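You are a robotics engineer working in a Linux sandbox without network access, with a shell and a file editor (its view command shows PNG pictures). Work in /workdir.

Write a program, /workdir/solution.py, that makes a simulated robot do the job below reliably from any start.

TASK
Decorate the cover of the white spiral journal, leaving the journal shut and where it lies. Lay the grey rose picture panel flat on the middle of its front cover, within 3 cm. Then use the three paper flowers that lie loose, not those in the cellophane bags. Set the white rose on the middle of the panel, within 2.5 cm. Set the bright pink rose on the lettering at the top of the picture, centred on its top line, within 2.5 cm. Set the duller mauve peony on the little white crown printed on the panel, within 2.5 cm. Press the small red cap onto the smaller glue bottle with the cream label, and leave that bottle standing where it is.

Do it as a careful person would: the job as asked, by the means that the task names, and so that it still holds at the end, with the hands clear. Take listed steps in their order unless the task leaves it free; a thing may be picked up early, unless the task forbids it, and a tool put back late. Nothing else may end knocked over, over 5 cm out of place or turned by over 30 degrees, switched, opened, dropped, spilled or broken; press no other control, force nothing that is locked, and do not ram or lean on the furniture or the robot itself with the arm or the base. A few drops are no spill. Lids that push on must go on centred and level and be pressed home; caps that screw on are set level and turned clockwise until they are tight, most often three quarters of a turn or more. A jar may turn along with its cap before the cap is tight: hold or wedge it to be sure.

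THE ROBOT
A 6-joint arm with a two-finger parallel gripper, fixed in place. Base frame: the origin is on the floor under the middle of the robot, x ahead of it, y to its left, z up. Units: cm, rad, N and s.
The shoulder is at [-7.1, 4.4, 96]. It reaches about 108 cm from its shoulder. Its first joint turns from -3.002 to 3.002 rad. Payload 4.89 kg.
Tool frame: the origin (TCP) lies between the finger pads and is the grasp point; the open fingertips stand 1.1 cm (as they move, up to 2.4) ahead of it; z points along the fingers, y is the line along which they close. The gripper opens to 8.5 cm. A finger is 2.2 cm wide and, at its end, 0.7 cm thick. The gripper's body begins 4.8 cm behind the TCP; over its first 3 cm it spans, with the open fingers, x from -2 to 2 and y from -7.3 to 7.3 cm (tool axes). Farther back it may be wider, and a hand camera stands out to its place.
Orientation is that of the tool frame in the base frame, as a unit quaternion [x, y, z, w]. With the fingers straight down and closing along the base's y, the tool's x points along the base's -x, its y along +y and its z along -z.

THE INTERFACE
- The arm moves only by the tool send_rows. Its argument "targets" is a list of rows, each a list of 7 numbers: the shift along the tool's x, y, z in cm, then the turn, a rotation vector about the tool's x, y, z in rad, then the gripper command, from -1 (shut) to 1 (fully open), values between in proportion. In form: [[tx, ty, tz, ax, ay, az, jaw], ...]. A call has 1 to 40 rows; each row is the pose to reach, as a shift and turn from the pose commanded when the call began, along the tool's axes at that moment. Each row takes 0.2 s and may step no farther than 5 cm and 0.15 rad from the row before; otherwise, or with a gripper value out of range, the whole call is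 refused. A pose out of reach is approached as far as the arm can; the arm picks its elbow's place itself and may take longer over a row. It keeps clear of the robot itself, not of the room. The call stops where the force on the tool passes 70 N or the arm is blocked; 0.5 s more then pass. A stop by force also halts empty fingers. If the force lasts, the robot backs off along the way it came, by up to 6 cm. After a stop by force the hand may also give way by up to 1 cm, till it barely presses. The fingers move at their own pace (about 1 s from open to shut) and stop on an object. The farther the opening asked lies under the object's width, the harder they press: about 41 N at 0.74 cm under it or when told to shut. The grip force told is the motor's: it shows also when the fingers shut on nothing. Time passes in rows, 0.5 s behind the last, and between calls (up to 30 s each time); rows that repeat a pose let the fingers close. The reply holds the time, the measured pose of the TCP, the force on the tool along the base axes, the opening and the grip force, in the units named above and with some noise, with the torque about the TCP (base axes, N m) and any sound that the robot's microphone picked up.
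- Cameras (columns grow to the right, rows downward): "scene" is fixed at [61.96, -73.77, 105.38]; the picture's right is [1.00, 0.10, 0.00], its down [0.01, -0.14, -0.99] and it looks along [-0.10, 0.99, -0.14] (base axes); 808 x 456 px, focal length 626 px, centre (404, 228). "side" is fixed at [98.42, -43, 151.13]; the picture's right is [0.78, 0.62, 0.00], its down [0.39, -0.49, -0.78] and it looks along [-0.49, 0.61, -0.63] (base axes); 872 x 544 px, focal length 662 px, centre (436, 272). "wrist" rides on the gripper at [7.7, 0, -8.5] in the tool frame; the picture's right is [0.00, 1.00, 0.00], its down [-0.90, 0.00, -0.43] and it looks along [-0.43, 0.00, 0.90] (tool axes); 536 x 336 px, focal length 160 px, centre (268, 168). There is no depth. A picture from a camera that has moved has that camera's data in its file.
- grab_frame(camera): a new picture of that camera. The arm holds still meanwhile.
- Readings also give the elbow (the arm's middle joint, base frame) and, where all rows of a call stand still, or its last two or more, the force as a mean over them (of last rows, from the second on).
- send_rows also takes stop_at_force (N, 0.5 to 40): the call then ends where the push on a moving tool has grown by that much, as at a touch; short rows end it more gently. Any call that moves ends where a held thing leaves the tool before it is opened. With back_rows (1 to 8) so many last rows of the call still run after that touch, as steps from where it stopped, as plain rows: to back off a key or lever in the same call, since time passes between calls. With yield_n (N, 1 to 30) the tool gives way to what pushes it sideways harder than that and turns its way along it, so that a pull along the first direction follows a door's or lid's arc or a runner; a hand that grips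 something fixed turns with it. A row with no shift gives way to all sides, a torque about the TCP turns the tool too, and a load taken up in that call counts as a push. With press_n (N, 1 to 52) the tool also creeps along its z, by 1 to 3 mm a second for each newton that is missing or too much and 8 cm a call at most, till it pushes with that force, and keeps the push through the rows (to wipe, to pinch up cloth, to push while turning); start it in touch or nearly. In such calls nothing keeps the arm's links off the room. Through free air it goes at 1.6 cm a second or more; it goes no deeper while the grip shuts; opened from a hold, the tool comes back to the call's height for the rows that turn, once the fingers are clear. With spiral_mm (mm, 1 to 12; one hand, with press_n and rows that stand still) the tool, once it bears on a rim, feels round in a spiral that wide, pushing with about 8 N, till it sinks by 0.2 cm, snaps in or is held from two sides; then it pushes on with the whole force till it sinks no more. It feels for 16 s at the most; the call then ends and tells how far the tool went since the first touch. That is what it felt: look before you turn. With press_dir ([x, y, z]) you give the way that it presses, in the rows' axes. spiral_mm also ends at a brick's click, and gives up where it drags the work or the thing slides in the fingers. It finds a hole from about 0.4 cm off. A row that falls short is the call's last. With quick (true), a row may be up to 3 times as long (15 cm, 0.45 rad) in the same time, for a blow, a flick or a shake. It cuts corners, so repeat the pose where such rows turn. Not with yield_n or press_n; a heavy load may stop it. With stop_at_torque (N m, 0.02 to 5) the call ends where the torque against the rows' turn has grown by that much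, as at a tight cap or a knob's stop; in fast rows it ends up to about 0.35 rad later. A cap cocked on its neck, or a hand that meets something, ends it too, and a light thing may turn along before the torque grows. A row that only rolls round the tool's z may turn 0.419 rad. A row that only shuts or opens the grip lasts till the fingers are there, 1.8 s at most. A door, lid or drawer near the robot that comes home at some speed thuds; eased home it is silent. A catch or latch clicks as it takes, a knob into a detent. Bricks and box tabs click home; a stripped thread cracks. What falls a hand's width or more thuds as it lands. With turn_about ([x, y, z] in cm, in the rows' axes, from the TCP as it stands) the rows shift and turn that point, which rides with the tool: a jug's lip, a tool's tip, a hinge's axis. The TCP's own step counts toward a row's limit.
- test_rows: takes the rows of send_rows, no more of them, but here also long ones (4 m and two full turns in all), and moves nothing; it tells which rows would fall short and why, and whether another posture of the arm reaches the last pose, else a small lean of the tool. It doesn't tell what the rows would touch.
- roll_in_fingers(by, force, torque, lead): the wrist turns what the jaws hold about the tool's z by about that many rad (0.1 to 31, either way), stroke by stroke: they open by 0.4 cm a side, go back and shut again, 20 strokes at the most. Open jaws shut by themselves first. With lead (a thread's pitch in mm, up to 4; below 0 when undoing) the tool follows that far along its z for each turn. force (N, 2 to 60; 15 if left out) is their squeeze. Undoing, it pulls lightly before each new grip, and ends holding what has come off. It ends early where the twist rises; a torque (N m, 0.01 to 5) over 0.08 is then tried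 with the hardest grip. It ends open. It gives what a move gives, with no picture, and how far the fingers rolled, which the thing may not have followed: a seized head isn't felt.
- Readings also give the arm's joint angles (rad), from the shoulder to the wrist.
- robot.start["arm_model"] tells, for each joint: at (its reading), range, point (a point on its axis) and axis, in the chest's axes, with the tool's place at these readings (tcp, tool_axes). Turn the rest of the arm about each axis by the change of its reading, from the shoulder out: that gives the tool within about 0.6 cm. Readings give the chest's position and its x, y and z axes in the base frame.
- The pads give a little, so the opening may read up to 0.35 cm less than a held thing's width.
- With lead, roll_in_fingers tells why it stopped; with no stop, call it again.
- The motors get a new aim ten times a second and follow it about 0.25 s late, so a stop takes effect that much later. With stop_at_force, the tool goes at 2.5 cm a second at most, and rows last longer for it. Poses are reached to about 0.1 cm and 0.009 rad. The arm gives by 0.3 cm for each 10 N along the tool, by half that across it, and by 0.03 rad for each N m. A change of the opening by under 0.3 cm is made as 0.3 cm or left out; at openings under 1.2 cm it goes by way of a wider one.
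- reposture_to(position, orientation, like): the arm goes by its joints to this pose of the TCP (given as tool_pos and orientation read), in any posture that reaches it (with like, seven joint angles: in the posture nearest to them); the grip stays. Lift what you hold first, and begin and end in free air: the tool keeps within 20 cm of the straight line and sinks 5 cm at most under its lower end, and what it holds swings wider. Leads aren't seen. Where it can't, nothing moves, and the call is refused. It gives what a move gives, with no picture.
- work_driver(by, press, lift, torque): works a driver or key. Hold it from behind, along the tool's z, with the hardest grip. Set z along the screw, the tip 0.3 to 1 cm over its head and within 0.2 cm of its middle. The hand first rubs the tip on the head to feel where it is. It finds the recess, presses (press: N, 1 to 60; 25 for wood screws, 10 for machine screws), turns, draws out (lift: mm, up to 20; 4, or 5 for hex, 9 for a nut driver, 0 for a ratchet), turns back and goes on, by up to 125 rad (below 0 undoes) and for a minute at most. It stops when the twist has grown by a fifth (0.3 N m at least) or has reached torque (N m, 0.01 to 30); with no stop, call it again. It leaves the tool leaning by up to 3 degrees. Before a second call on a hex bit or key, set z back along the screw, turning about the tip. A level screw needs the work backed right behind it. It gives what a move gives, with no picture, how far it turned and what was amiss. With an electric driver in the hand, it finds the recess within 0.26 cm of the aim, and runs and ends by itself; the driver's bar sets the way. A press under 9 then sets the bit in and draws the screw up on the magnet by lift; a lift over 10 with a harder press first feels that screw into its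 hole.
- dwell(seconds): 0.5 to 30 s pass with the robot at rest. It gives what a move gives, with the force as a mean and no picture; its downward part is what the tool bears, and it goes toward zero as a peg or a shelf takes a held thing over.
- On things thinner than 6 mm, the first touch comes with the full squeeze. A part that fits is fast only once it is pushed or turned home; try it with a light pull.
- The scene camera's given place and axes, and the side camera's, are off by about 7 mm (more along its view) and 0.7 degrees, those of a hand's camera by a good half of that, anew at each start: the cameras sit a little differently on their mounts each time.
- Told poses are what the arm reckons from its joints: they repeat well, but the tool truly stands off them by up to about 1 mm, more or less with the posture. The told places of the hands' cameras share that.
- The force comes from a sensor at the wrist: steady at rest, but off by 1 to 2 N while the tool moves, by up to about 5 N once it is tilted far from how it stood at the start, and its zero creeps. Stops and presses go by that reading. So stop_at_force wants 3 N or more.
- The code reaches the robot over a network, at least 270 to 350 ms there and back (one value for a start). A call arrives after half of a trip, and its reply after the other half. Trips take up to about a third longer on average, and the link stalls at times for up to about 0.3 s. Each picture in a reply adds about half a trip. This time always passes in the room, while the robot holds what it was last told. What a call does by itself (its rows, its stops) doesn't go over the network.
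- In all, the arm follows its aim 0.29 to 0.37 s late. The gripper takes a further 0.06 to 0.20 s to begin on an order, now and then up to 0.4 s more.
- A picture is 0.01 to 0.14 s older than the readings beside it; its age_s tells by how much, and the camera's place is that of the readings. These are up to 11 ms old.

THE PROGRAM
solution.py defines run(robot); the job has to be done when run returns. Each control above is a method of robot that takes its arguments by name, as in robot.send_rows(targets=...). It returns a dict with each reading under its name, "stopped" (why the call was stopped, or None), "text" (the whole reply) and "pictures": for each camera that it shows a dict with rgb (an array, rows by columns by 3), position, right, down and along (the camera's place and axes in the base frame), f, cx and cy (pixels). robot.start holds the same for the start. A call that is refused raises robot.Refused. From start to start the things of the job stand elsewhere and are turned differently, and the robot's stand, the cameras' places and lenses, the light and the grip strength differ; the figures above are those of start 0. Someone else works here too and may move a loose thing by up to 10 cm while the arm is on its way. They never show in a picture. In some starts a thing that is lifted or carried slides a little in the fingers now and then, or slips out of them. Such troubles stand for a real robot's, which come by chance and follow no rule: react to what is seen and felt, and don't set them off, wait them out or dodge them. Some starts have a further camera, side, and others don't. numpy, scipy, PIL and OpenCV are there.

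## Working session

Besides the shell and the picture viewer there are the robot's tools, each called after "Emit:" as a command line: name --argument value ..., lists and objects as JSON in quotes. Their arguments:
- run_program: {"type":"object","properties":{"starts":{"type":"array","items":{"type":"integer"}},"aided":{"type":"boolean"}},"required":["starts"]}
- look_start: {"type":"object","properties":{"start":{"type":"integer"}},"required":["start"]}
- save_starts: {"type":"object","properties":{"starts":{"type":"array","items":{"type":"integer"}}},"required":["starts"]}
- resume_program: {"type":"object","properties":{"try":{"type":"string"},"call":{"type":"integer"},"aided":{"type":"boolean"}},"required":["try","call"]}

Start 0 reads:
t: 0.0
tool_pos: [11.06, 56.6, 101.1]
orientation: [0.0, 1.0, 0.0, 0.0]
contact_force: [0.0, 0.0, 0.0]
moment: [0.0, 0.0, 0.0]
gripper_width: 8.51
grip_force: 0.0
joint angles: [1.244, 0.192, 0.0, 1.702, 1.892, 1.571, 1.244]
elbow: [7.92, 7.89, 137.71]
chest position: [0.01, -0.01, 96.0]
chest axes: [[1.0, -0.0002, 0.0], [0.0002, 1.0, 0.0], [0.0, 0.0, 1.0]]
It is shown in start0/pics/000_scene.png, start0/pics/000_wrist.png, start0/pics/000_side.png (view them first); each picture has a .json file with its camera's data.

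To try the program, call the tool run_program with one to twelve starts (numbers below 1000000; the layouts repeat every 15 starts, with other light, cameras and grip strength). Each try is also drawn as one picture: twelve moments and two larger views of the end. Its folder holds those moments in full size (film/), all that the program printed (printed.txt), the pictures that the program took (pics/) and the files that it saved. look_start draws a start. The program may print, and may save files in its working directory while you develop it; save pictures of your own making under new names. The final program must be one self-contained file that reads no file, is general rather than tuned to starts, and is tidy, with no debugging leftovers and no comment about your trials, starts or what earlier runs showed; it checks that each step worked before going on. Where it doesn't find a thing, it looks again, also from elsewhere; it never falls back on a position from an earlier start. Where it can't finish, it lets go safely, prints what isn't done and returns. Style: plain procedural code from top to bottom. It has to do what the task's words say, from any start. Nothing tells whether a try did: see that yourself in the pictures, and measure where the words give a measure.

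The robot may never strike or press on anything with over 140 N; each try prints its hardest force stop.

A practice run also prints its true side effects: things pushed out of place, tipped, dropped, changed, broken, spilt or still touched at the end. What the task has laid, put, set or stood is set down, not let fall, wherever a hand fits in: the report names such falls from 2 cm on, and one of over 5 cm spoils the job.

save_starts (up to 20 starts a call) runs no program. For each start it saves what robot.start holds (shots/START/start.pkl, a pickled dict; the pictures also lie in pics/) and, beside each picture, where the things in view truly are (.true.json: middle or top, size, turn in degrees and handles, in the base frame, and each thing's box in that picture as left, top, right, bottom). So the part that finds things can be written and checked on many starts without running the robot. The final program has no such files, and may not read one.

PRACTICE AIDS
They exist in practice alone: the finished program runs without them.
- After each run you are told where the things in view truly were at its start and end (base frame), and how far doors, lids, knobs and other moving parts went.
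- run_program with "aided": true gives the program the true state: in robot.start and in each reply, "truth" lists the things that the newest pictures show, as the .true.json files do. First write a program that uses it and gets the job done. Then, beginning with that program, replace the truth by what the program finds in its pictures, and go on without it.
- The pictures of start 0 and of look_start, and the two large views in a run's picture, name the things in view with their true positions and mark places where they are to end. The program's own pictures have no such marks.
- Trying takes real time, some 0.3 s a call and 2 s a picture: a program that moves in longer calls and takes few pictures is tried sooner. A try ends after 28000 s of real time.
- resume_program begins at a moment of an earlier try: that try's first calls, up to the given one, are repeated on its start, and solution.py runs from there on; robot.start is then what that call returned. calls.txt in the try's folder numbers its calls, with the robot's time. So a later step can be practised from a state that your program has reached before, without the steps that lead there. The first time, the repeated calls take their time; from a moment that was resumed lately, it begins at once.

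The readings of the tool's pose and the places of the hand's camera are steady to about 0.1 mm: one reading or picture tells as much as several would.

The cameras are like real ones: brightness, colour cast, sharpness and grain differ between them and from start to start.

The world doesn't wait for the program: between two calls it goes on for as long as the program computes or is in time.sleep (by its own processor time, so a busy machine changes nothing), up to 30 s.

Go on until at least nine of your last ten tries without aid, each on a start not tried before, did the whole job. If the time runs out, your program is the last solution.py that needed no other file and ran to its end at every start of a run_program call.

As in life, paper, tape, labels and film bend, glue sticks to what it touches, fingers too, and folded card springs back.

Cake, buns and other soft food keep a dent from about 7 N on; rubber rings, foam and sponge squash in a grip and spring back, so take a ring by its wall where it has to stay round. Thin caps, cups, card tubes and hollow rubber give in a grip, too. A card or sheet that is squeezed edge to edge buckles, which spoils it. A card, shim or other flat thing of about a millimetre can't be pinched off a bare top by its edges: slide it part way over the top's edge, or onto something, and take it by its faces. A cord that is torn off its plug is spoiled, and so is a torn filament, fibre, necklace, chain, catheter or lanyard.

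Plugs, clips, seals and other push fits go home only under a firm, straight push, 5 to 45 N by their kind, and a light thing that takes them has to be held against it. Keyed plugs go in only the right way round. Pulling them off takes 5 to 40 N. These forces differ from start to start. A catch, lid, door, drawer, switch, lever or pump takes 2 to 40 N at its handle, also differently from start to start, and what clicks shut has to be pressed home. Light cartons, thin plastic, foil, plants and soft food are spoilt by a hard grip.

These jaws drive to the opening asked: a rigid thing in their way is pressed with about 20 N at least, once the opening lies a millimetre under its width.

```bash
cd /workdir; ls -laR . | head -50; cat start0/pics/*.json; nproc; free -g; python3 -c "import cv2, numpy, scipy; print(cv2.__version__, numpy.__version__, scipy.__version__)"; pip list 2>/dev/null
```

```text
.:
total 16
drwxr-xr-x  4 agent agent 4096 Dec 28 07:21 .
drwxr-xr-x 22 root  root  4096 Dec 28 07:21 ..
drwxr-xr-x  2 agent agent 4096 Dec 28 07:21 pics
drwxr-xr-x  3 agent agent 4096 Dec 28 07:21 start0

./pics:
total 8
drwxr-xr-x 2 agent agent 4096 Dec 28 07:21 .
drwxr-xr-x 4 agent agent 4096 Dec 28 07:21 ..

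./start0:
total 12
drwxr-xr-x 3 agent agent 4096 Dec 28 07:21 .
drwxr-xr-x 4 agent agent 4096 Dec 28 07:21 ..
drwxr-xr-x 2 agent agent 4096 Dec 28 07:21 pics

./start0/pics:
total 1536
drwxr-xr-x 2 agent agent   4096 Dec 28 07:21 .
drwxr-xr-x 3 agent agent   4096 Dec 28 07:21 ..
-rw-r--r-- 1 agent agent    195 Jan  1  1970 000_scene.json
-rw-r--r-- 1 agent agent 516700 Jan  1  1970 000_scene.png
-rw-r--r-- 1 agent agent    195 Jan  1  1970 000_side.json
-rw-r--r-- 1 agent agent 802188 Jan  1  1970 000_side.png
-rw-r--r-- 1 agent agent    188 Jan  1  1970 000_wrist.json
-rw-r--r-- 1 agent agent 227622 Jan  1  1970 000_wrist.png
{"position": [61.96, -73.77, 105.38], "right": [0.9951, 0.0989, 0.0], "down": [0.0138, -0.1388, -0.9902], "along": [-0.0979, 0.9854, -0.1395], "f": 626.4, "cx": 404.0, "cy": 228.0, "age_s": 0.08}{"position": [98.42, -43.0, 151.13], "right": [0.7813, 0.6241, 0.0], "down": [0.3913, -0.4898, -0.7791], "along": [-0.4863, 0.6087, -0.6269], "f": 662.5, "cx": 436.0, "cy": 272.0, "age_s": 0.103}{"position": [3.39, 56.68, 109.65], "right": [0.0, 1.0, 0.001], "down": [0.9027, -0.0004, 0.4302], "along": [0.4302, 0.0008, -0.9027], "f": 159.6, "cx": 268.0, "cy": 168.0, "age_s": 0.047}2
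               total        used        free      shared  buff/cache   available
Mem:               3           0           3           0           0           3
Swap:              0           0           0
4.12.0 2.3.5 1.16.1
```

View /workdir/start0/pics/000_scene.png

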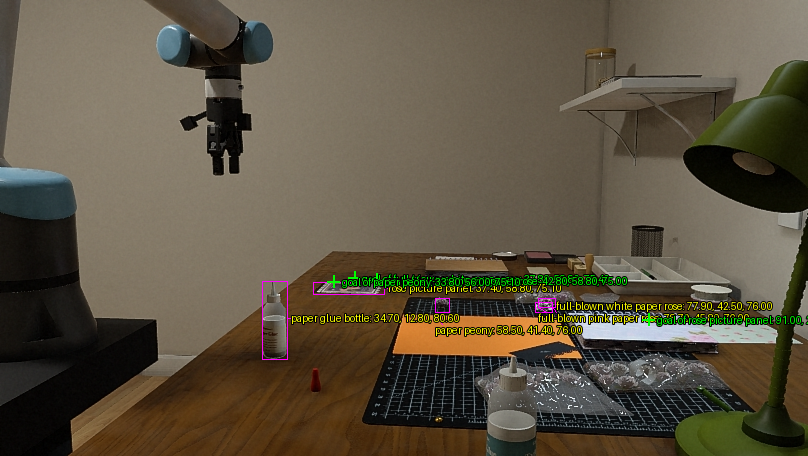

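View /workdir/start0/pics/000_wrist.png

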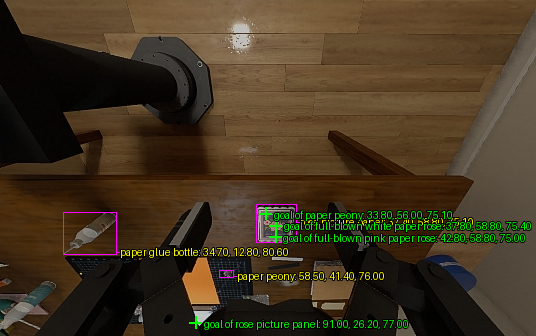

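View /workdir/start0/pics/000_side.png

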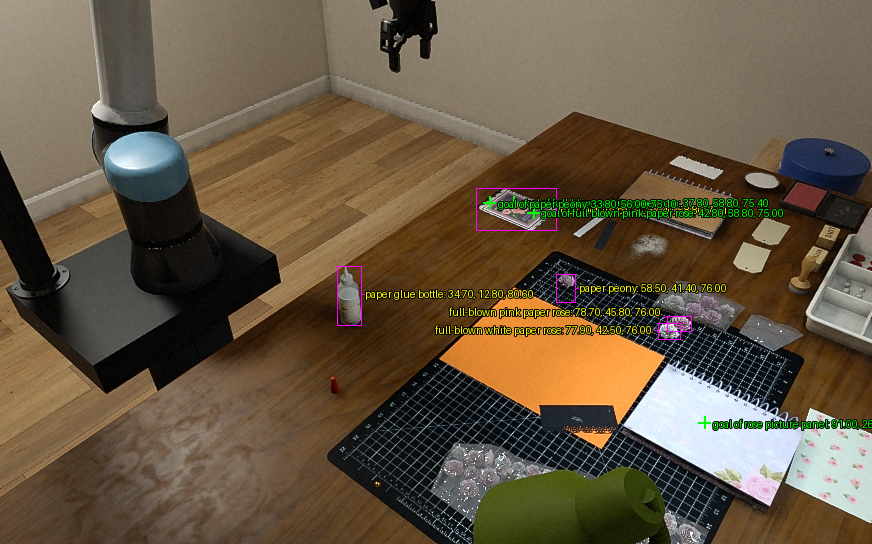

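Emit:
save_starts --starts '[0,1,2,3,4,5,6,7,8,9,10,11,12,13,14]'

```text
shots/0: start.pkl, pics/000_scene.true.json, pics/000_wrist.true.json, pics/000_side.true.json
shots/1: start.pkl, pics/000_scene.true.json, pics/000_wrist.true.json, pics/000_side.true.json
shots/2: start.pkl, pics/000_scene.true.json, pics/000_wrist.true.json, pics/000_side.true.json
shots/3: start.pkl, pics/000_scene.true.json, pics/000_wrist.true.json, pics/000_side.true.json
shots/4: start.pkl, pics/000_scene.true.json, pics/000_wrist.true.json, pics/000_side.true.json
shots/5: start.pkl, pics/000_scene.true.json, pics/000_wrist.true.json, pics/000_side.true.json
shots/6: start.pkl, pics/000_scene.true.json, pics/000_wrist.true.json, pics/000_side.true.json
shots/7: start.pkl, pics/000_scene.true.json, pics/000_wrist.true.json, pics/000_side.true.json
shots/8: start.pkl, pics/000_scene.true.json, pics/000_wrist.true.json, pics/000_side.true.json
shots/9: start.pkl, pics/000_scene.true.json, pics/000_wrist.true.json, pics/000_side.true.json
shots/10: start.pkl, pics/000_scene.true.json, pics/000_wrist.true.json, pics/000_side.true.json
shots/11: start.pkl, pics/000_scene.true.json, pics/000_wrist.true.json, pics/000_side.true.json
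shots/12: start.pkl, pics/000_scene.true.json, pics/000_wrist.true.json, pics/000_side.true.json
shots/13: start.pkl, pics/000_scene.true.json, pics/000_wrist.true.json, pics/000_side.true.json
shots/14: start.pkl, pics/000_scene.true.json, pics/000_wrist.true.json, pics/000_side.true.json
```

```bash
cd /workdir; ls -R shots/0; for c in scene side wrist; do echo $c; cat shots/0/pics/000_$c.true.json; echo; done; python3 -c "
import pickle
d=pickle.load(open('shots/0/start.pkl','rb'))
for k,v in d.items():
    if k!='pictures': print(k,':',v)
for k,v in d['pictures'].items(): print(k,{a:(b if a!='rgb' else b.shape) for a,b in v.items()})
"
```

```text
shots/0:
pics
start.pkl

shots/0/pics:
000_scene.json
000_scene.png
000_scene.true.json
000_side.json
000_side.png
000_side.true.json
000_wrist.json
000_wrist.png
000_wrist.true.json
scene
{"time_s": 0.0, "things": [{"name": "rose picture panel", "centre": [37.4, 58.8, 75.1], "size": [10.6, 14.0, 0.1], "yaw": -90.0, "tilt": 0, "foot_top_z": [75.0, 75.1], "box": [313, 282, 384, 294]}, {"name": "front of the white journal", "top": [91.0, 26.2, 77.0], "size": [12.8, 18.8], "yaw": -90.0}, {"name": "full-blown white paper rose", "centre": [77.9, 42.5, 76.0], "size": [3.5, 3.4, 1.6], "yaw": -90.0, "tilt": 0, "foot_top_z": [75.2, 76.8], "box": [535, 302, 552, 312]}, {"name": "full-blown pink paper rose", "centre": [78.7, 45.8, 76.0], "size": [3.4, 3.2, 1.6], "yaw": -90.0, "tilt": 0, "foot_top_z": [75.2, 76.8], "box": [538, 298, 555, 307]}, {"name": "back of the picture panel, along its top edge", "top": [42.8, 58.8, 75.0], "size": [11.0, 5.4], "yaw": 90.0}, {"name": "paper peony", "centre": [58.5, 41.4, 76.0], "size": [6.5, 2.7, 1.7], "yaw": -90.0, "tilt": 0, "foot_top_z": [75.2, 76.9], "box": [435, 298, 449, 312]}, {"name": "lower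 right corner of the picture panel", "top": [33.8, 56.0, 75.1], "size": [2.8, 2.8], "yaw": -90.0}, {"name": "paper glue bottle", "centre": [34.7, 12.8, 80.6], "size": [3.4, 3.4, 11.3], "yaw": 157.0, "tilt": 0, "foot_top_z": [75.0, 86.3], "box": [262, 281, 287, 359]}]}
side
{"time_s": 0.0, "things": [{"name": "rose picture panel", "centre": [37.4, 58.8, 75.1], "size": [10.6, 14.0, 0.1], "yaw": -90.0, "tilt": 0, "foot_top_z": [75.0, 75.1], "box": [476, 188, 556, 230]}, {"name": "front of the white journal", "top": [91.0, 26.2, 77.0], "size": [12.8, 18.8], "yaw": -90.0}, {"name": "full-blown white paper rose", "centre": [77.9, 42.5, 76.0], "size": [3.5, 3.4, 1.6], "yaw": -90.0, "tilt": 0, "foot_top_z": [75.2, 76.8], "box": [658, 323, 680, 339]}, {"name": "full-blown pink paper rose", "centre": [78.7, 45.8, 76.0], "size": [3.4, 3.2, 1.6], "yaw": -90.0, "tilt": 0, "foot_top_z": [75.2, 76.8], "box": [667, 316, 691, 331]}, {"name": "back of the picture panel, along its top edge", "top": [42.8, 58.8, 75.0], "size": [11.0, 5.4], "yaw": 90.0}, {"name": "paper peony", "centre": [58.5, 41.4, 76.0], "size": [6.5, 2.7, 1.7], "yaw": -90.0, "tilt": 0, "foot_top_z": [75.2, 76.9], "box": [556, 274, 575, 302]}, {"name": "lower right corner of the picture panel", "top": [33.8, 56.0, 75.1], "size": [2.8, 2.8], "yaw": -90.0}, {"name": "paper glue bottle", "centre": [34.7, 12.8, 80.6], "size": [3.4, 3.4, 11.3], "yaw": 157.0, "tilt": 0, "foot_top_z": [75.0, 86.3], "box": [337, 266, 361, 325]}]}
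wrist
{"time_s": 0.0, "things": [{"name": "rose picture panel", "centre": [37.4, 58.8, 75.1], "size": [10.6, 14.0, 0.1], "yaw": -90.0, "tilt": 0, "foot_top_z": [75.0, 75.1], "box": [256, 204, 296, 242]}, {"name": "front of the white journal", "top": [91.0, 26.2, 77.0], "size": [12.8, 18.8], "yaw": -90.0}, {"name": "full-blown white paper rose", "centre": [77.9, 42.5, 76.0], "size": [3.5, 3.4, 1.6], "yaw": -90.0, "tilt": 0, "foot_top_z": [75.2, 76.8]}, {"name": "full-blown pink paper rose", "centre": [78.7, 45.8, 76.0], "size": [3.4, 3.2, 1.6], "yaw": -90.0, "tilt": 0, "foot_top_z": [75.2, 76.8]}, {"name": "back of the picture panel, along its top edge", "top": [42.8, 58.8, 75.0], "size": [11.0, 5.4], "yaw": 90.0}, {"name": "paper peony", "centre": [58.5, 41.4, 76.0], "size": [6.5, 2.7, 1.7], "yaw": -90.0, "tilt": 0, "foot_top_z": [75.2, 76.9], "box": [219, 270, 233, 277]}, {"name": "lower right corner of the picture panel", "top": [33.8, 56.0, 75.1], "size": [2.8, 2.8], "yaw": -90.0}, {"name": "paper glue bottle", "centre": [34.7, 12.8, 80.6], "size": [3.4, 3.4, 11.3], "yaw": 157.0, "tilt": 0, "foot_top_z": [75.0, 86.3], "box": [63, 212, 116, 254]}]}
stopped : None
text : t: 0.0
tool_pos: [11.06, 56.6, 101.1]
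orientation: [0.0, 1.0, 0.0, 0.0]
contact_force: [0.0, 0.0, 0.0]
moment: [0.0, 0.0, 0.0]
gripper_width: 8.51
grip_force: 0.0
joint angles: [1.244, 0.192, 0.0, 1.702, 1.892, 1.571, 1.244]
elbow: [7.92, 7.89, 137.71]
chest position: [0.01, -0.01, 96.0]
chest axes: [[1.0, -0.0002, 0.0], [0.0002, 1.0, 0.0], [0.0, 0.0, 1.0]]
t : 0.0
tool_pos : [11.06, 56.6, 101.1]
orientation : [0.0, 1.0, 0.0, 0.0]
contact_force : [0.0, 0.0, 0.0]
moment : [0.0, 0.0, 0.0]
gripper_width : 8.51
grip_force : 0.0
joint angles : [1.244, 0.192, 0.0, 1.702, 1.892, 1.571, 1.244]
elbow : [7.92, 7.89, 137.71]
chest position : [0.01, -0.01, 96.0]
chest axes : [[1.0, -0.0002, 0.0], [0.0002, 1.0, 0.0], [0.0, 0.0, 1.0]]
arm_model : {'at': [1.24372, 0.19129, 0.0, 1.70152, 1.89211, 1.57062, 1.2439], 'range': [[-2.96706, 2.96706], [-1.65806, 1.95477], [0.0, 0.0], [0.03491, 2.86234], [-1.15192, 4.76475], [-2.96706, 2.96706], [-3.05433, 3.05433]], 'point': [[6.0, 0.0, 0.0], [-7.07, 4.43, 0.0], [-7.07, 4.43, 0.0], [7.93, 7.88, 41.72], [19.88, 43.09, 29.32], [7.85, 47.17, 29.32], [11.06, 56.64, 19.31]], 'axis': [[0.0, 0.0, 1.0], [-0.947, 0.3212, 0.0], [0.0, 0.0, 0.0], [-0.947, 0.3212, 0.0], [0.947, -0.3212, 0.0], [-0.3212, -0.947, 0.0007], [-0.0004, -0.0006, -1.0]], 'slides': [False, False, False, False, False, False, False], 'tcp': [11.05, 56.63, 5.11], 'tool_axes': [[-1.0, 0.0001, 0.0004], [0.0001, 1.0, -0.0006], [-0.0004, -0.0006, -1.0]]}
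scene {'position': array([ 61.96, -73.77, 105.38]), 'right': array([0.9951, 0.0989, 0.    ]), 'down': array([ 0.0138, -0.1388, -0.9902]), 'along': array([-0.0979,  0.9854, -0.1395]), 'f': 626.4, 'cx': 404.0, 'cy': 228.0, 'age_s': 0.08, 'rgb': (456, 808, 3)}
wrist {'position': array([  3.39,  56.68, 109.65]), 'right': array([0.   , 1.   , 0.001]), 'down': array([ 9.027e-01, -4.000e-04,  4.302e-01]), 'along': array([ 4.302e-01,  8.000e-04, -9.027e-01]), 'f': 159.6, 'cx': 268.0, 'cy': 168.0, 'age_s': 0.047, 'rgb': (336, 536, 3)}
side {'position': array([ 98.42, -43.  , 151.13]), 'right': array([0.7813, 0.6241, 0.    ]), 'down': array([ 0.3913, -0.4898, -0.7791]), 'along': array([-0.4863,  0.6087, -0.6269]), 'f': 662.5, 'cx': 436.0, 'cy': 272.0, 'age_s': 0.103, 'rgb': (544, 872, 3)}
```

Emit:
look_start --start 1

```text
t: 0.0
tool_pos: [45.69, 35.56, 107.43]
orientation: [0.0, 1.0, 0.0, 0.0]
contact_force: [0.0, 0.0, 0.0]
moment: [0.0, 0.0, 0.0]
gripper_width: 8.51
grip_force: 0.1
joint angles: [0.476, 0.07, 0.0, 1.674, 1.745, 1.571, 0.476]
elbow: [8.3, 1.99, 138.4]
chest position: [-0.01, 0.01, 95.98]
chest axes: [[1.0, -0.0002, 0.0], [0.0002, 1.0, 0.0], [0.0, 0.0, 1.0]]
pictures: runs/002_start1/pics/000_scene.png, runs/002_start1/pics/000_wrist.png, runs/002_start1/pics/000_side.png
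```

```bash
cd /workdir; cat > tools_list.py <<'E'
import pickle, json
for s in range(15):
    d=pickle.load(open(f'shots/{s}/start.pkl','rb'))
    print('start',s,d['tool_pos'],d['orientation'],d['chest position'],d['chest axes'][0],d['joint angles'], d['arm_model']['point'][0])
    for k,v in d['pictures'].items(): print('   ',k,v['position'],v['along'],v['f'],v['rgb'].shape)
    T={}
    for c in ['scene','side','wrist']:
        try:
            for t in json.load(open(f'shots/{s}/pics/000_{c}.true.json'))['things']: T[t['name']]=t
        except FileNotFoundError: pass
    for n,t in T.items(): print('      ',n[:34].ljust(34),t.get('centre',t.get('top')),t['size'],t['yaw'],t.get('foot_top_z'))
E
python3 tools_list.py
```

```text
start 0 [11.06, 56.6, 101.1] [0.0, 1.0, 0.0, 0.0] [0.01, -0.01, 96.0] [1.0, -0.0002, 0.0] [1.244, 0.192, 0.0, 1.702, 1.892, 1.571, 1.244] [6.0, 0.0, 0.0]
    scene [ 61.96 -73.77 105.38] [-0.0979  0.9854 -0.1395] 626.4 (456, 808, 3)
    wrist [  3.39  56.68 109.65] [ 4.302e-01  8.000e-04 -9.027e-01] 159.6 (336, 536, 3)
    side [ 98.42 -43.   151.13] [-0.4863  0.6087 -0.6269] 662.5 (544, 872, 3)
       rose picture panel                 [37.4, 58.8, 75.1] [10.6, 14.0, 0.1] -90.0 [75.0, 75.1]
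       front of the white journal         [91.0, 26.2, 77.0] [12.8, 18.8] -90.0 None
       full-blown white paper rose        [77.9, 42.5, 76.0] [3.5, 3.4, 1.6] -90.0 [75.2, 76.8]
       full-blown pink paper rose         [78.7, 45.8, 76.0] [3.4, 3.2, 1.6] -90.0 [75.2, 76.8]
       back of the picture panel, along i [42.8, 58.8, 75.0] [11.0, 5.4] 90.0 None
       paper peony                        [58.5, 41.4, 76.0] [6.5, 2.7, 1.7] -90.0 [75.2, 76.9]
       lower right corner of the picture  [33.8, 56.0, 75.1] [2.8, 2.8] -90.0 None
       paper glue bottle                  [34.7, 12.8, 80.6] [3.4, 3.4, 11.3] 157.0 [75.0, 86.3]
start 1 [45.69, 35.56, 107.43] [0.0, 1.0, 0.0, 0.0] [-0.01, 0.01, 95.98] [1.0, -0.0002, 0.0] [0.476, 0.07, 0.0, 1.674, 1.745, 1.571, 0.476] [6.0, 0.0, 0.0]
    scene [ 23.46 103.09 124.21] [ 0.3315 -0.829  -0.4504] 562.5 (456, 808, 3)
    wrist [ 38.05  35.54 115.97] [ 4.299e-01 -4.000e-04 -9.029e-01] 159.6 (336, 536, 3)
    side [107.14 -44.79 151.29] [-0.5107  0.5646 -0.6484] 669.3 (544, 872, 3)
       rose picture panel                 [48.9, 52.2, 75.1] [10.6, 14.0, 0.1] -90.0 [75.0, 75.1]
       front of the white journal         [96.0, 21.2, 77.0] [12.8, 18.8] -90.0 None
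       full-blown white paper rose        [82.9, 37.5, 76.0] [3.5, 3.4, 1.6] -90.0 [75.2, 76.8]
       full-blown pink paper rose         [83.7, 40.8, 76.0] [3.4, 3.2, 1.6] -90.0 [75.2, 76.8]
       back of the picture panel, along i [54.3, 52.2, 75.0] [11.0, 5.4] 90.0 None
       paper peony                        [70.7, 38.3, 76.0] [6.5, 2.7, 1.7] -90.0 [75.2, 76.9]
       lower right corner of the picture  [45.3, 49.4, 75.1] [2.8, 2.8] -90.0 None
       paper glue bottle                  [41.4, 13.4, 80.6] [3.4, 3.4, 11.3] -144.0 [75.0, 86.3]Traceback (most recent call last):
  File "/workdir/tools_list.py", line 11, in <module>
    for n,t in T.items(): print('      ',n[:34].ljust(34),t.get('centre',t.get('top')),t['size'],t['yaw'],t.get('foot_top_z'))
                                                                                       ~^^^^^^^^
KeyError: 'size'
```

```bash
cd /workdir; mkdir -p view; python3 -c "
from PIL import Image
import numpy as np
for c in ['side','scene','wrist']:
    for g in range(4):
        ims=[Image.open(f'shots/{s}/pics/000_{c}.png') for s in range(g*4,min(15,g*4+4))]
        w=max(i.width for i in ims);h=max(i.height for i in ims)
        M=Image.new('RGB',(2*w,2*h))
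        for k,i in enumerate(ims): M.paste(i,((k%2)*w,(k//2)*h))
        M.save(f'view/{c}_{g}.png')
"
```

```text
(no output)
```

```bash
cd /workdir; sed -i "s/t\['size'\],t\['yaw'\]/t.get('size'),t.get('yaw')/" tools_list.py; python3 tools_list.py | cut -c1-150
```

```text
start 0 [11.06, 56.6, 101.1] [0.0, 1.0, 0.0, 0.0] [0.01, -0.01, 96.0] [1.0, -0.0002, 0.0] [1.244, 0.192, 0.0, 1.702, 1.892, 1.571, 1.244] [6.0, 0.0, 0
    scene [ 61.96 -73.77 105.38] [-0.0979  0.9854 -0.1395] 626.4 (456, 808, 3)
    wrist [  3.39  56.68 109.65] [ 4.302e-01  8.000e-04 -9.027e-01] 159.6 (336, 536, 3)
    side [ 98.42 -43.   151.13] [-0.4863  0.6087 -0.6269] 662.5 (544, 872, 3)
       rose picture panel                 [37.4, 58.8, 75.1] [10.6, 14.0, 0.1] -90.0 [75.0, 75.1]
       front of the white journal         [91.0, 26.2, 77.0] [12.8, 18.8] -90.0 None
       full-blown white paper rose        [77.9, 42.5, 76.0] [3.5, 3.4, 1.6] -90.0 [75.2, 76.8]
       full-blown pink paper rose         [78.7, 45.8, 76.0] [3.4, 3.2, 1.6] -90.0 [75.2, 76.8]
       back of the picture panel, along i [42.8, 58.8, 75.0] [11.0, 5.4] 90.0 None
       paper peony                        [58.5, 41.4, 76.0] [6.5, 2.7, 1.7] -90.0 [75.2, 76.9]
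       lower right corner of the picture  [33.8, 56.0, 75.1] [2.8, 2.8] -90.0 None
       paper glue bottle                  [34.7, 12.8, 80.6] [3.4, 3.4, 11.3] 157.0 [75.0, 86.3]
start 1 [45.69, 35.56, 107.43] [0.0, 1.0, 0.0, 0.0] [-0.01, 0.01, 95.98] [1.0, -0.0002, 0.0] [0.476, 0.07, 0.0, 1.674, 1.745, 1.571, 0.476] [6.0, 0.0,
    scene [ 23.46 103.09 124.21] [ 0.3315 -0.829  -0.4504] 562.5 (456, 808, 3)
    wrist [ 38.05  35.54 115.97] [ 4.299e-01 -4.000e-04 -9.029e-01] 159.6 (336, 536, 3)
    side [107.14 -44.79 151.29] [-0.5107  0.5646 -0.6484] 669.3 (544, 872, 3)
       rose picture panel                 [48.9, 52.2, 75.1] [10.6, 14.0, 0.1] -90.0 [75.0, 75.1]
       front of the white journal         [96.0, 21.2, 77.0] [12.8, 18.8] -90.0 None
       full-blown white paper rose        [82.9, 37.5, 76.0] [3.5, 3.4, 1.6] -90.0 [75.2, 76.8]
       full-blown pink paper rose         [83.7, 40.8, 76.0] [3.4, 3.2, 1.6] -90.0 [75.2, 76.8]
       back of the picture panel, along i [54.3, 52.2, 75.0] [11.0, 5.4] 90.0 None
       paper peony                        [70.7, 38.3, 76.0] [6.5, 2.7, 1.7] -90.0 [75.2, 76.9]
       lower right corner of the picture  [45.3, 49.4, 75.1] [2.8, 2.8] -90.0 None
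       paper glue bottle                  [41.4, 13.4, 80.6] [3.4, 3.4, 11.3] -144.0 [75.0, 86.3]
       white card offcut                  [57.5, 58.0, 75.0] None None None
       black card offcut                  [61.5, 57.0, 75.0] None None None
       card sheet                         [70.9, 21.1, 75.2] None None None
start 2 [18.43, 52.94, 101.33] [0.0, 1.0, 0.0, 0.0] [-0.01, 0.01, 96.0] [1.0, -0.0002, 0.0] [1.091, 0.131, 0.0, 1.766, 1.899, 1.571, 1.091] [6.0, 0.0,
    scene [-26.13 117.19 130.21] [ 0.5476 -0.7448 -0.3813] 626.4 (456, 808, 3)
    wrist [ 10.73  52.96 109.82] [ 4.307e-01  9.000e-04 -9.025e-01] 159.6 (336, 536, 3)
    side [ 50.58 -45.43 162.3 ] [ 0.0008  0.6349 -0.7726] 605.1 (544, 872, 3)
       rose picture panel                 [28.0, 51.2, 75.1] [10.6, 14.0, 0.1] -90.0 [75.0, 75.1]
       front of the white journal         [91.0, 21.2, 77.0] [12.8, 18.8] -90.0 None
       full-blown white paper rose        [77.9, 37.5, 76.0] [3.5, 3.4, 1.6] -90.0 [75.2, 76.8]
       full-blown pink paper rose         [78.7, 40.8, 76.0] [3.4, 3.2, 1.6] -90.0 [75.2, 76.8]
       back of the picture panel, along i [33.4, 51.2, 75.0] [11.0, 5.4] 90.0 None
       paper peony                        [54.1, 40.5, 76.0] [6.5, 2.7, 1.7] -90.0 [75.2, 76.9]
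       lower right corner of the picture  [24.4, 48.4, 75.1] [2.8, 2.8] -90.0 None
       paper glue bottle                  [30.9, -14.9, 80.6] [3.4, 3.4, 11.3] -172.0 [75.0, 86.3]
       white card offcut                  [52.5, 58.0, 75.0] None None None
start 3 [55.04, 3.01, 108.44] [0.0, 1.0, 0.0, 0.0] [0.01, 0.0, 96.01] [1.0, -0.0002, 0.0] [-0.215, -0.035, 0.0, 1.756, 1.721, 1.571, -0.215] [6.0, 0.0
    scene [ 16.43 104.74 120.84] [ 0.3931 -0.813  -0.4296] 536.2 (456, 808, 3)
    wrist [ 47.33   2.97 116.94] [ 0.4319 -0.     -0.9019] 159.6 (336, 536, 3)
    side [ 66.13  98.83 154.13] [-0.0911 -0.7107 -0.6976] 589.9 (544, 872, 3)
       rose picture panel                 [44.3, 57.8, 75.1] [10.6, 14.0, 0.1] -90.0 [75.0, 75.1]
       front of the white journal         [96.0, 26.2, 77.0] [12.8, 18.8] -90.0 None
       full-blown white paper rose        [82.9, 42.5, 76.0] [3.5, 3.4, 1.6] -90.0 [75.2, 76.8]
       full-blown pink paper rose         [83.7, 45.8, 76.0] [3.4, 3.2, 1.6] -90.0 [75.2, 76.8]
       back of the picture panel, along i [49.7, 57.8, 75.0] [11.0, 5.4] 90.0 None
       paper peony                        [68.7, 44.0, 76.0] [6.5, 2.7, 1.7] -90.0 [75.2, 76.9]
       lower right corner of the picture  [40.7, 55.0, 75.1] [2.8, 2.8] -90.0 None
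       paper glue bottle                  [33.7, 17.9, 80.6] [3.4, 3.4, 11.3] -131.0 [75.0, 86.3]
       red nozzle cap                     [49.0, 0.0, 76.4] [1.2, 1.4, 2.8] -90.0 [75.0, 77.8]
       ivory paper rosebud                [70.6, 2.4, 75.7] [2.0, 1.9, 1.0] -12.0 [75.2, 76.2]
       small pale pink paper rose         [75.0, -1.2, 75.9] [2.6, 2.6, 1.3] 96.0 [75.2, 76.5]
       pale pink paper rosebud            [73.9, 0.8, 75.8] [2.0, 1.9, 1.1] 155.0 [75.2, 76.3]
       medium pale pink paper rose        [76.0, 1.6, 76.0] [2.8, 2.9, 1.5] -117.0 [75.2, 76.7]
start 4 [54.9, 11.21, 108.96] [0.0, 1.0, 0.0, 0.0] [-0.01, 0.01, 95.99] [1.0, -0.0002, 0.0] [-0.045, -0.012, 0.0, 1.719, 1.707, 1.571, -0.044] [6.0, 0
    scene [ 52.61 -68.1  129.8 ] [ 0.0438  0.9126 -0.4065] 626.4 (456, 808, 3)
    wrist [ 47.25  11.25 117.48] [ 4.307e-01 -2.000e-04 -9.025e-01] 159.6 (336, 536, 3)
    side [ 82.68  78.88 166.72] [-0.253  -0.5861 -0.7697] 598.7 (544, 872, 3)
       rose picture panel                 [44.6, 53.1, 75.1] [10.6, 14.0, 0.1] -90.0 [75.0, 75.1]
       front of the white journal         [96.0, 21.2, 77.0] [12.8, 18.8] -90.0 None
       full-blown white paper rose        [82.9, 37.5, 76.0] [3.5, 3.4, 1.6] -90.0 [75.2, 76.8]
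       full-blown pink paper rose         [83.7, 40.8, 76.0] [3.4, 3.2, 1.6] -90.0 [75.2, 76.8]
       back of the picture panel, along i [50.0, 53.1, 75.0] [11.0, 5.4] 90.0 None
       paper peony                        [72.9, 37.6, 76.0] [6.5, 2.7, 1.7] -90.0 [75.2, 76.9]
       lower right corner of the picture  [41.0, 50.3, 75.1] [2.8, 2.8] -90.0 None
       paper glue bottle                  [52.8, 13.9, 80.6] [3.4, 3.4, 11.3] 124.0 [75.0, 86.3]
       red nozzle cap                     [49.0, -5.0, 76.4] [1.2, 1.4, 2.8] -90.0 [75.0, 77.8]
       card sheet                         [70.9, 21.1, 75.2] None None None
       ivory paper rosebud                [70.6, -2.6, 75.7] [2.0, 1.9, 1.0] -12.0 [75.2, 76.2]
       small pale pink paper rose         [71.6, -5.1, 75.9] [2.7, 2.7, 1.4] 89.0 [75.2, 76.6]
       small ivory paper rose             [76.3, -0.4, 75.8] [2.3, 2.2, 1.2] 30.0 [75.2, 76.5]
       pale pink paper rosebud            [73.9, -4.2, 75.8] [2.0, 1.9, 1.1] 155.0 [75.2, 76.3]
start 5 [54.11, -14.59, 110.33] [0.0, 1.0, 0.0, 0.0] [-0.01, -0.01, 96.02] [1.0, 0.0, 0.0] [-0.564, -0.012, 0.0, 1.684, 1.672, 1.571, -0.564] [6.0, 0.
    scene [ 60.76 115.81 106.68] [-0.0952 -0.9657 -0.2417] 626.4 (456, 808, 3)
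    wrist [ 46.48 -14.57 118.83] [ 4.296e-01  2.000e-04 -9.031e-01] 159.6 (336, 536, 3)
    side [ -0.25  80.96 141.7 ] [ 0.5232 -0.5825 -0.622 ] 538.0 (544, 872, 3)
       rose picture panel                 [37.9, 53.4, 75.1] [10.6, 14.0, 0.1] -90.0 [75.0, 75.1]
       front of the white journal         [91.0, 21.2, 77.0] [12.8, 18.8] -90.0 None
       full-blown white paper rose        [77.9, 37.5, 76.0] [3.5, 3.4, 1.6] -90.0 [75.2, 76.8]
       full-blown pink paper rose         [78.7, 40.8, 76.0] [3.4, 3.2, 1.6] -90.0 [75.2, 76.8]
       back of the picture panel, along i [43.3, 53.4, 75.0] [11.0, 5.4] 90.0 None
       paper peony                        [62.3, 39.9, 76.0] [6.5, 2.7, 1.7] -90.0 [75.2, 76.9]
       lower right corner of the picture  [34.3, 50.6, 75.1] [2.8, 2.8] -90.0 None
       paper glue bottle                  [47.9, 2.6, 80.6] [3.4, 3.4, 11.3] 63.0 [75.0, 86.3]
       tacky glue bottle                  [67.0, -28.0, 81.5] [4.2, 4.2, 13.1] 85.0 [75.0, 88.1]
       lamp shade                         [89.2, -21.5, 106.4] None None None
       red nozzle cap                     [44.0, -5.0, 76.4] [1.2, 1.4, 2.8] -90.0 [75.0, 77.8]
       small pale pink paper rose         [69.6, -1.2, 76.4] [2.5, 2.7, 1.3] 119.0 [74.5, 78.3]
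       ivory paper rosebud                [65.6, -2.6, 75.7] [2.0, 1.9, 1.0] -12.0 [75.2, 76.2]
start 6 [57.66, 15.96, 105.47] [0.001, 1.0, 0.0, 0.0] [0.0, 0.0, 96.01] [1.0, -0.0002, 0.0] [0.049, 0.098, 0.0, 1.695, 1.792, 1.571, 0.051] [6.0, 0.0,
    scene [ 54.36 -67.86 127.98] [ 0.0225  0.9186 -0.3945] 626.4 (456, 808, 3)
    wrist [ 50.04  15.98 113.98] [ 0.4285 -0.001  -0.9035] 159.6 (336, 536, 3)
    side [ 11.04  58.94 163.66] [ 0.3374 -0.4021 -0.8512] 550.3 (544, 872, 3)
       rose picture panel                 [41.0, 52.8, 75.1] [10.6, 14.0, 0.1] -90.0 [75.0, 75.1]
       front of the white journal         [96.0, 21.2, 77.0] [12.8, 18.8] -90.0 None
       full-blown white paper rose        [82.9, 37.5, 76.0] [3.5, 3.4, 1.6] -90.0 [75.2, 76.8]
       full-blown pink paper rose         [83.7, 40.8, 76.0] [3.4, 3.2, 1.6] -90.0 [75.2, 76.8]
       back of the picture panel, along i [46.4, 52.8, 75.0] [11.0, 5.4] 90.0 None
       paper peony                        [64.4, 36.9, 76.0] [6.5, 2.7, 1.7] -90.0 [75.2, 76.9]
       lower right corner of the picture  [37.4, 50.0, 75.1] [2.8, 2.8] -90.0 None
       paper glue bottle                  [36.1, 0.0, 80.6] [3.4, 3.4, 11.3] -90.0 [75.0, 86.3]
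       card sheet                         [70.9, 21.1, 75.2] None None None
       red nozzle cap                     [49.0, -5.0, 76.4] [1.2, 1.4, 2.8] -90.0 [75.0, 77.8]
       craft mat                          [79.2, 15.9, 75.1] [60.5, 45.7, 0.2] -90.0 [75.0, 75.2]
       ivory paper rosebud                [70.6, -2.6, 75.7] [2.0, 1.9, 1.0] -12.0 [75.2, 76.2]
       lace border strip                  [80.2, 13.0, 75.3] None None None
       small pale pink paper rose         [72.8, -2.2, 75.9] [2.7, 2.6, 1.4] -120.0 [75.2, 76.6]
       small ivory paper rose             [76.3, -0.4, 75.8] [2.3, 2.2, 1.2] 30.0 [75.2, 76.5]
start 7 [42.21, 30.83, 106.33] [0.0, 1.0, 0.0, -0.001] [-0.0, -0.02, 95.99] [1.0, -0.0002, 0.0] [0.421, -0.065, 0.0, 1.838, 1.772, 1.571, 0.421] [6.0,
    scene [ -3.59  89.14 115.76] [ 0.5732 -0.72   -0.3914] 546.8 (456, 808, 3)
    wrist [ 34.5   30.9  114.87] [ 0.4303 -0.001  -0.9027] 159.6 (336, 536, 3)
    side [ 58.99 -59.96 143.21] [-0.0322  0.8403 -0.5412] 693.7 (544, 872, 3)
       rose picture panel                 [40.1, 54.9, 75.1] [10.6, 14.0, 0.1] -90.0 [75.0, 75.1]
       front of the white journal         [96.0, 21.2, 77.0] [12.8, 18.8] -90.0 None
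       full-blown white paper rose        [82.9, 37.5, 76.0] [3.5, 3.4, 1.6] -90.0 [75.2, 76.8]
       full-blown pink paper rose         [83.7, 40.8, 76.0] [3.4, 3.2, 1.6] -90.0 [75.2, 76.8]
       back of the picture panel, along i [45.5, 54.9, 75.0] [11.0, 5.4] 90.0 None
       paper peony                        [92.4, 37.4, 76.0] [6.5, 2.7, 1.7] -90.0 [75.2, 76.9]
       lower right corner of the picture  [36.5, 52.1, 75.1] [2.8, 2.8] -90.0 None
       paper glue bottle                  [31.0, 13.0, 80.6] [3.4, 3.4, 11.3] -178.0 [75.0, 86.3]
       card sheet                         [70.9, 21.1, 75.2] None None None
       white card offcut                  [57.5, 58.0, 75.0] None None None
start 8 [33.29, 43.57, 103.97] [0.0, 1.0, 0.001, 0.001] [0.02, 0.0, 96.0] [1.0, -0.0002, 0.0] [0.747, 0.042, 0.0, 1.794, 1.838, 1.571, 0.747] [6.0, 0.
    scene [-26.31  56.46 106.47] [ 0.8344 -0.4824 -0.2666] 626.4 (456, 808, 3)
    wrist [ 25.65  43.52 112.48] [ 4.307e-01  5.000e-04 -9.025e-01] 159.6 (336, 536, 3)
    side [ 66.2   96.28 143.33] [-0.1341 -0.7813 -0.6096] 629.2 (544, 872, 3)
       rose picture panel                 [38.4, 49.5, 75.1] [10.6, 14.0, 0.1] -90.0 [75.0, 75.1]
       front of the white journal         [96.0, 16.2, 77.0] [12.8, 18.8] -90.0 None
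       full-blown white paper rose        [82.9, 32.5, 76.0] [3.5, 3.4, 1.6] -90.0 [75.2, 76.8]
       full-blown pink paper rose         [83.7, 35.8, 76.0] [3.4, 3.2, 1.6] -90.0 [75.2, 76.8]
       back of the picture panel, along i [43.8, 49.5, 75.0] [11.0, 5.4] 90.0 None
       paper peony                        [66.9, 35.1, 76.0] [6.5, 2.7, 1.7] -90.0 [75.2, 76.9]
       lower right corner of the picture  [34.8, 46.7, 75.1] [2.8, 2.8] -90.0 None
       paper glue bottle                  [41.9, 9.1, 80.6] [3.4, 3.4, 11.3] 149.0 [75.0, 86.3]
       white card offcut                  [57.5, 53.0, 75.0] None None None
       black card offcut                  [61.5, 52.0, 75.0] None None None
start 9 [40.23, 35.81, 101.58] [0.0, 1.0, 0.0, 0.0] [0.0, -0.03, 96.0] [1.0, -0.0002, 0.0] [0.534, 0.014, 0.0, 1.887, 1.902, 1.571, 0.534] [6.0, 0.0, 
    scene [ 74.43 112.35 111.76] [-0.1905 -0.9379 -0.2899] 626.4 (456, 808, 3)
    wrist [ 32.57  35.78 110.1 ] [ 4.292e-01 -6.000e-04 -9.032e-01] 159.6 (336, 536, 3)
    side [ 99.65  69.46 162.55] [-0.4289 -0.5001 -0.7523] 577.8 (544, 872, 3)
       rose picture panel                 [39.7, 52.6, 75.1] [10.6, 14.0, 0.1] -90.0 [75.0, 75.1]
       front of the white journal         [96.0, 21.2, 77.0] [12.8, 18.8] -90.0 None
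       full-blown white paper rose        [84.0, 35.3, 76.0] [3.5, 3.4, 1.6] 47.0 [75.2, 76.8]
       full-blown pink paper rose         [83.7, 40.8, 76.0] [3.4, 3.2, 1.6] -90.0 [75.2, 76.8]
       back of the picture panel, along i [45.1, 52.6, 75.0] [11.0, 5.4] 90.0 None
       paper peony                        [65.0, 40.5, 76.0] [6.5, 2.7, 1.7] -90.0 [75.2, 76.9]
       lower right corner of the picture  [36.1, 49.8, 75.1] [2.8, 2.8] -90.0 None
       paper glue bottle                  [43.7, -5.8, 80.6] [3.4, 3.4, 11.3] -21.0 [75.0, 86.3]
       white card offcut                  [57.5, 58.0, 75.0] None None None
       black card offcut                  [61.5, 57.0, 75.0] None None None
       card sheet                         [70.9, 21.1, 75.2] None None None
start 10 [20.6, 58.24, 108.5] [0.0, 1.0, 0.0, 0.0] [-0.01, -0.01, 96.0] [1.0, -0.0002, 0.0] [1.1, 0.229, 0.0, 1.463, 1.691, 1.571, 1.1] [6.0, 0.0, 0.0
    scene [ -2.25  89.09 133.26] [ 0.5115 -0.6789 -0.5268] 558.7 (456, 808, 3)
    wrist [ 12.94  58.24 117.04] [ 4.299e-01  5.000e-04 -9.028e-01] 159.6 (336, 536, 3)
    side [ 69.37 111.67 140.32] [-0.1802 -0.8226 -0.5392] 674.4 (544, 872, 3)
       rose picture panel                 [46.0, 54.0, 75.1] [10.6, 14.0, 0.1] -90.0 [75.0, 75.1]
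       front of the white journal         [96.0, 21.2, 77.0] [12.8, 18.8] -90.0 None
       full-blown white paper rose        [82.9, 37.5, 76.0] [3.5, 3.4, 1.6] -90.0 [75.2, 76.8]
       full-blown pink paper rose         [83.7, 40.8, 76.0] [3.4, 3.2, 1.6] -90.0 [75.2, 76.8]
       back of the picture panel, along i [51.4, 54.0, 75.0] [11.0, 5.4] 90.0 None
       paper peony                        [60.4, 40.8, 76.0] [6.5, 2.7, 1.7] -90.0 [75.2, 76.9]
       lower right corner of the picture  [42.4, 51.2, 75.1] [2.8, 2.8] -90.0 None
       paper glue bottle                  [37.5, -8.1, 80.6] [3.4, 3.4, 11.3] 132.0 [75.0, 86.3]
start 11 [54.68, 12.21, 105.84] [0.0, 1.0, 0.0, 0.0] [-0.0, 0.01, 96.0] [1.0, -0.0002, 0.0] [-0.024, 0.002, 0.0, 1.785, 1.787, 1.571, -0.023] [6.0, 0.
    scene [  61.98 -101.15  130.09] [-0.0579  0.9555 -0.2892] 626.4 (456, 808, 3)
    wrist [ 47.03  12.29 114.36] [ 0.4299 -0.0019 -0.9029] 159.6 (336, 536, 3)
    side [-15.1   65.65 140.07] [ 0.6775 -0.3827 -0.6281] 644.6 (544, 872, 3)
       rose picture panel                 [37.3, 57.2, 75.1] [10.6, 14.0, 0.1] -90.0 [75.0, 75.1]
       front of the white journal         [91.0, 26.2, 77.0] [12.8, 18.8] -90.0 None
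       full-blown white paper rose        [77.9, 42.5, 76.0] [3.5, 3.4, 1.6] -90.0 [75.2, 76.8]
       full-blown pink paper rose         [78.7, 45.8, 76.0] [3.4, 3.2, 1.6] -90.0 [75.2, 76.8]
       back of the picture panel, along i [42.7, 57.2, 75.0] [11.0, 5.4] 90.0 None
       paper peony                        [61.3, 42.4, 76.0] [6.5, 2.7, 1.7] -90.0 [75.2, 76.9]
       lower right corner of the picture  [33.7, 54.4, 75.1] [2.8, 2.8] -90.0 None
       paper glue bottle                  [40.3, 7.2, 80.6] [3.4, 3.4, 11.3] 61.0 [75.0, 86.3]
       ivory paper rosebud                [65.6, 2.4, 75.7] [2.0, 1.9, 1.0] -12.0 [75.2, 76.2]
       red nozzle cap                     [44.0, 0.0, 76.4] [1.2, 1.4, 2.8] -90.0 [75.0, 77.8]
       small pale pink paper rose         [66.6, -0.1, 75.9] [2.7, 2.7, 1.4] 89.0 [75.2, 76.6]
       small ivory paper rose             [71.3, 4.6, 75.8] [2.3, 2.2, 1.2] 30.0 [75.2, 76.5]
       pale pink paper rosebud            [68.9, 0.8, 75.8] [2.0, 1.9, 1.1] 155.0 [75.2, 76.3]
       card sheet                         [65.9, 26.1, 75.2] None None None
start 12 [55.22, 3.66, 106.23] [0.0, 1.0, 0.0, 0.0] [-0.02, 0.01, 96.0] [1.0, 0.0, 0.0] [-0.201, -0.019, 0.0, 1.798, 1.778, 1.571, -0.201] [6.0, 0.0, 
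    scene [ 48.95 -74.37 115.92] [ 0.0344  0.9653 -0.2588] 626.4 (456, 808, 3)
    wrist [ 47.5    3.62 114.73] [ 4.304e-01  4.000e-04 -9.026e-01] 159.6 (336, 536, 3)
    side [107.38 -12.99 169.66] [-0.5071  0.2286 -0.831 ] 519.1 (544, 872, 3)
       rose picture panel                 [41.7, 53.0, 75.1] [10.6, 14.0, 0.1] -90.0 [75.0, 75.1]
       front of the white journal         [91.0, 21.2, 77.0] [12.8, 18.8] -90.0 None
       full-blown white paper rose        [77.9, 37.5, 76.0] [3.5, 3.4, 1.6] -90.0 [75.2, 76.8]
       full-blown pink paper rose         [78.7, 40.8, 76.0] [3.4, 3.2, 1.6] -90.0 [75.2, 76.8]
       back of the picture panel, along i [47.1, 53.0, 75.0] [11.0, 5.4] 90.0 None
       paper peony                        [69.9, 38.3, 76.0] [6.5, 2.7, 1.7] -90.0 [75.2, 76.9]
       lower right corner of the picture  [38.1, 50.2, 75.1] [2.8, 2.8] -90.0 None
       paper glue bottle                  [36.9, 24.2, 80.6] [3.4, 3.4, 11.3] -21.0 [75.0, 86.3]
       ivory paper rosebud                [65.6, -2.6, 75.7] [2.0, 1.9, 1.0] -12.0 [75.2, 76.2]
       red nozzle cap                     [44.0, -5.0, 76.4] [1.2, 1.4, 2.8] -90.0 [75.0, 77.8]
       small pale pink paper rose         [69.6, -1.2, 76.4] [2.5, 2.7, 1.3] 119.0 [74.5, 78.3]
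       pale pink paper rosebud            [68.9, -4.2, 75.8] [2.0, 1.9, 1.1] 155.0 [75.2, 76.3]
       small ivory paper rose             [71.3, -0.4, 75.8] [2.3, 2.2, 1.2] 30.0 [75.2, 76.5]
       medium pale pink paper rose        [71.0, -3.4, 76.0] [2.8, 2.9, 1.5] -117.0 [75.2, 76.7]
start 13 [57.36, 5.14, 109.96] [0.0, 1.0, 0.0, 0.0] [-0.01, -0.02, 96.01] [1.0, -0.0002, 0.0] [-0.162, 0.021, 0.0, 1.66, 1.681, 1.571, -0.162] [6.0, 0
    scene [  6.31  96.01 120.38] [ 0.4383 -0.7926 -0.4239] 522.4 (456, 808, 3)
    wrist [ 49.68   5.19 118.52] [ 0.4304  0.0012 -0.9027] 159.6 (336, 536, 3)
    side [ 75.93  92.54 150.97] [-0.2349 -0.7223 -0.6505] 642.4 (544, 872, 3)
       rose picture panel                 [37.3, 51.5, 75.1] [10.6, 14.0, 0.1] -90.0 [75.0, 75.1]
       front of the white journal         [91.0, 21.2, 77.0] [12.8, 18.8] -90.0 None
       full-blown white paper rose        [79.8, 35.4, 76.0] [3.5, 3.4, 1.6] 67.0 [75.2, 76.8]
       full-blown pink paper rose         [78.7, 40.8, 76.0] [3.4, 3.2, 1.6] -90.0 [75.2, 76.8]
       back of the picture panel, along i [42.7, 51.5, 75.0] [11.0, 5.4] 90.0 None
       paper peony                        [59.9, 37.0, 76.0] [6.5, 2.7, 1.7] -90.0 [75.2, 76.9]
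       lower right corner of the picture  [33.7, 48.7, 75.1] [2.8, 2.8] -90.0 None
       paper glue bottle                  [44.9, 9.2, 80.6] [3.4, 3.4, 11.3] 44.0 [75.0, 86.3]
       ivory paper rosebud                [65.6, -2.6, 75.7] [2.0, 1.9, 1.0] -12.0 [75.2, 76.2]
       small pale pink paper rose         [66.6, -5.1, 75.9] [2.7, 2.7, 1.4] 89.0 [75.2, 76.6]
       small ivory paper rose             [71.3, -0.4, 75.8] [2.3, 2.2, 1.2] 30.0 [75.2, 76.5]
       pale pink paper rosebud            [68.9, -4.2, 75.8] [2.0, 1.9, 1.1] 155.0 [75.2, 76.3]
       medium pale pink paper rose        [71.0, -3.4, 76.0] [2.8, 2.9, 1.5] -117.0 [75.2, 76.7]
       red nozzle cap                     [44.0, -5.0, 76.4] [1.2, 1.4, 2.8] -90.0 [75.0, 77.8]
start 14 [34.02, 45.2, 106.28] [-0.001, 1.0, 0.0, 0.0] [0.0, -0.01, 96.03] [1.0, -0.0002, 0.0] [0.761, 0.073, 0.0, 1.702, 1.773, 1.571, 0.759] [6.0, 0
    scene [-16.14  74.46 123.64] [ 0.6803 -0.5528 -0.4813] 520.4 (456, 808, 3)
    wrist [ 26.36  45.22 114.8 ] [ 4.298e-01  1.000e-04 -9.029e-01] 159.6 (336, 536, 3)
    side [ 92.12 103.03 192.21] [-0.2731 -0.5917 -0.7585] 747.3 (544, 872, 3)
       rose picture panel                 [38.9, 59.9, 75.1] [10.6, 14.0, 0.1] -90.0 [75.0, 75.1]
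       front of the white journal         [96.0, 26.2, 77.0] [12.8, 18.8] -90.0 None
       full-blown white paper rose        [82.9, 42.5, 76.0] [3.5, 3.4, 1.6] -90.0 [75.2, 76.8]
       full-blown pink paper rose         [83.7, 45.8, 76.0] [3.4, 3.2, 1.6] -90.0 [75.2, 76.8]
       back of the picture panel, along i [44.3, 59.9, 75.0] [11.0, 5.4] 90.0 None
       paper peony                        [67.1, 44.8, 76.0] [6.5, 2.7, 1.7] -90.0 [75.2, 76.9]
       lower right corner of the picture  [35.3, 57.1, 75.1] [2.8, 2.8] -90.0 None
       paper glue bottle                  [40.9, 17.5, 80.6] [3.4, 3.4, 11.3] 85.0 [75.0, 86.3]
       white card offcut                  [57.5, 63.0, 75.0] None None None
       black card offcut                  [61.5, 62.0, 75.0] None None None
```

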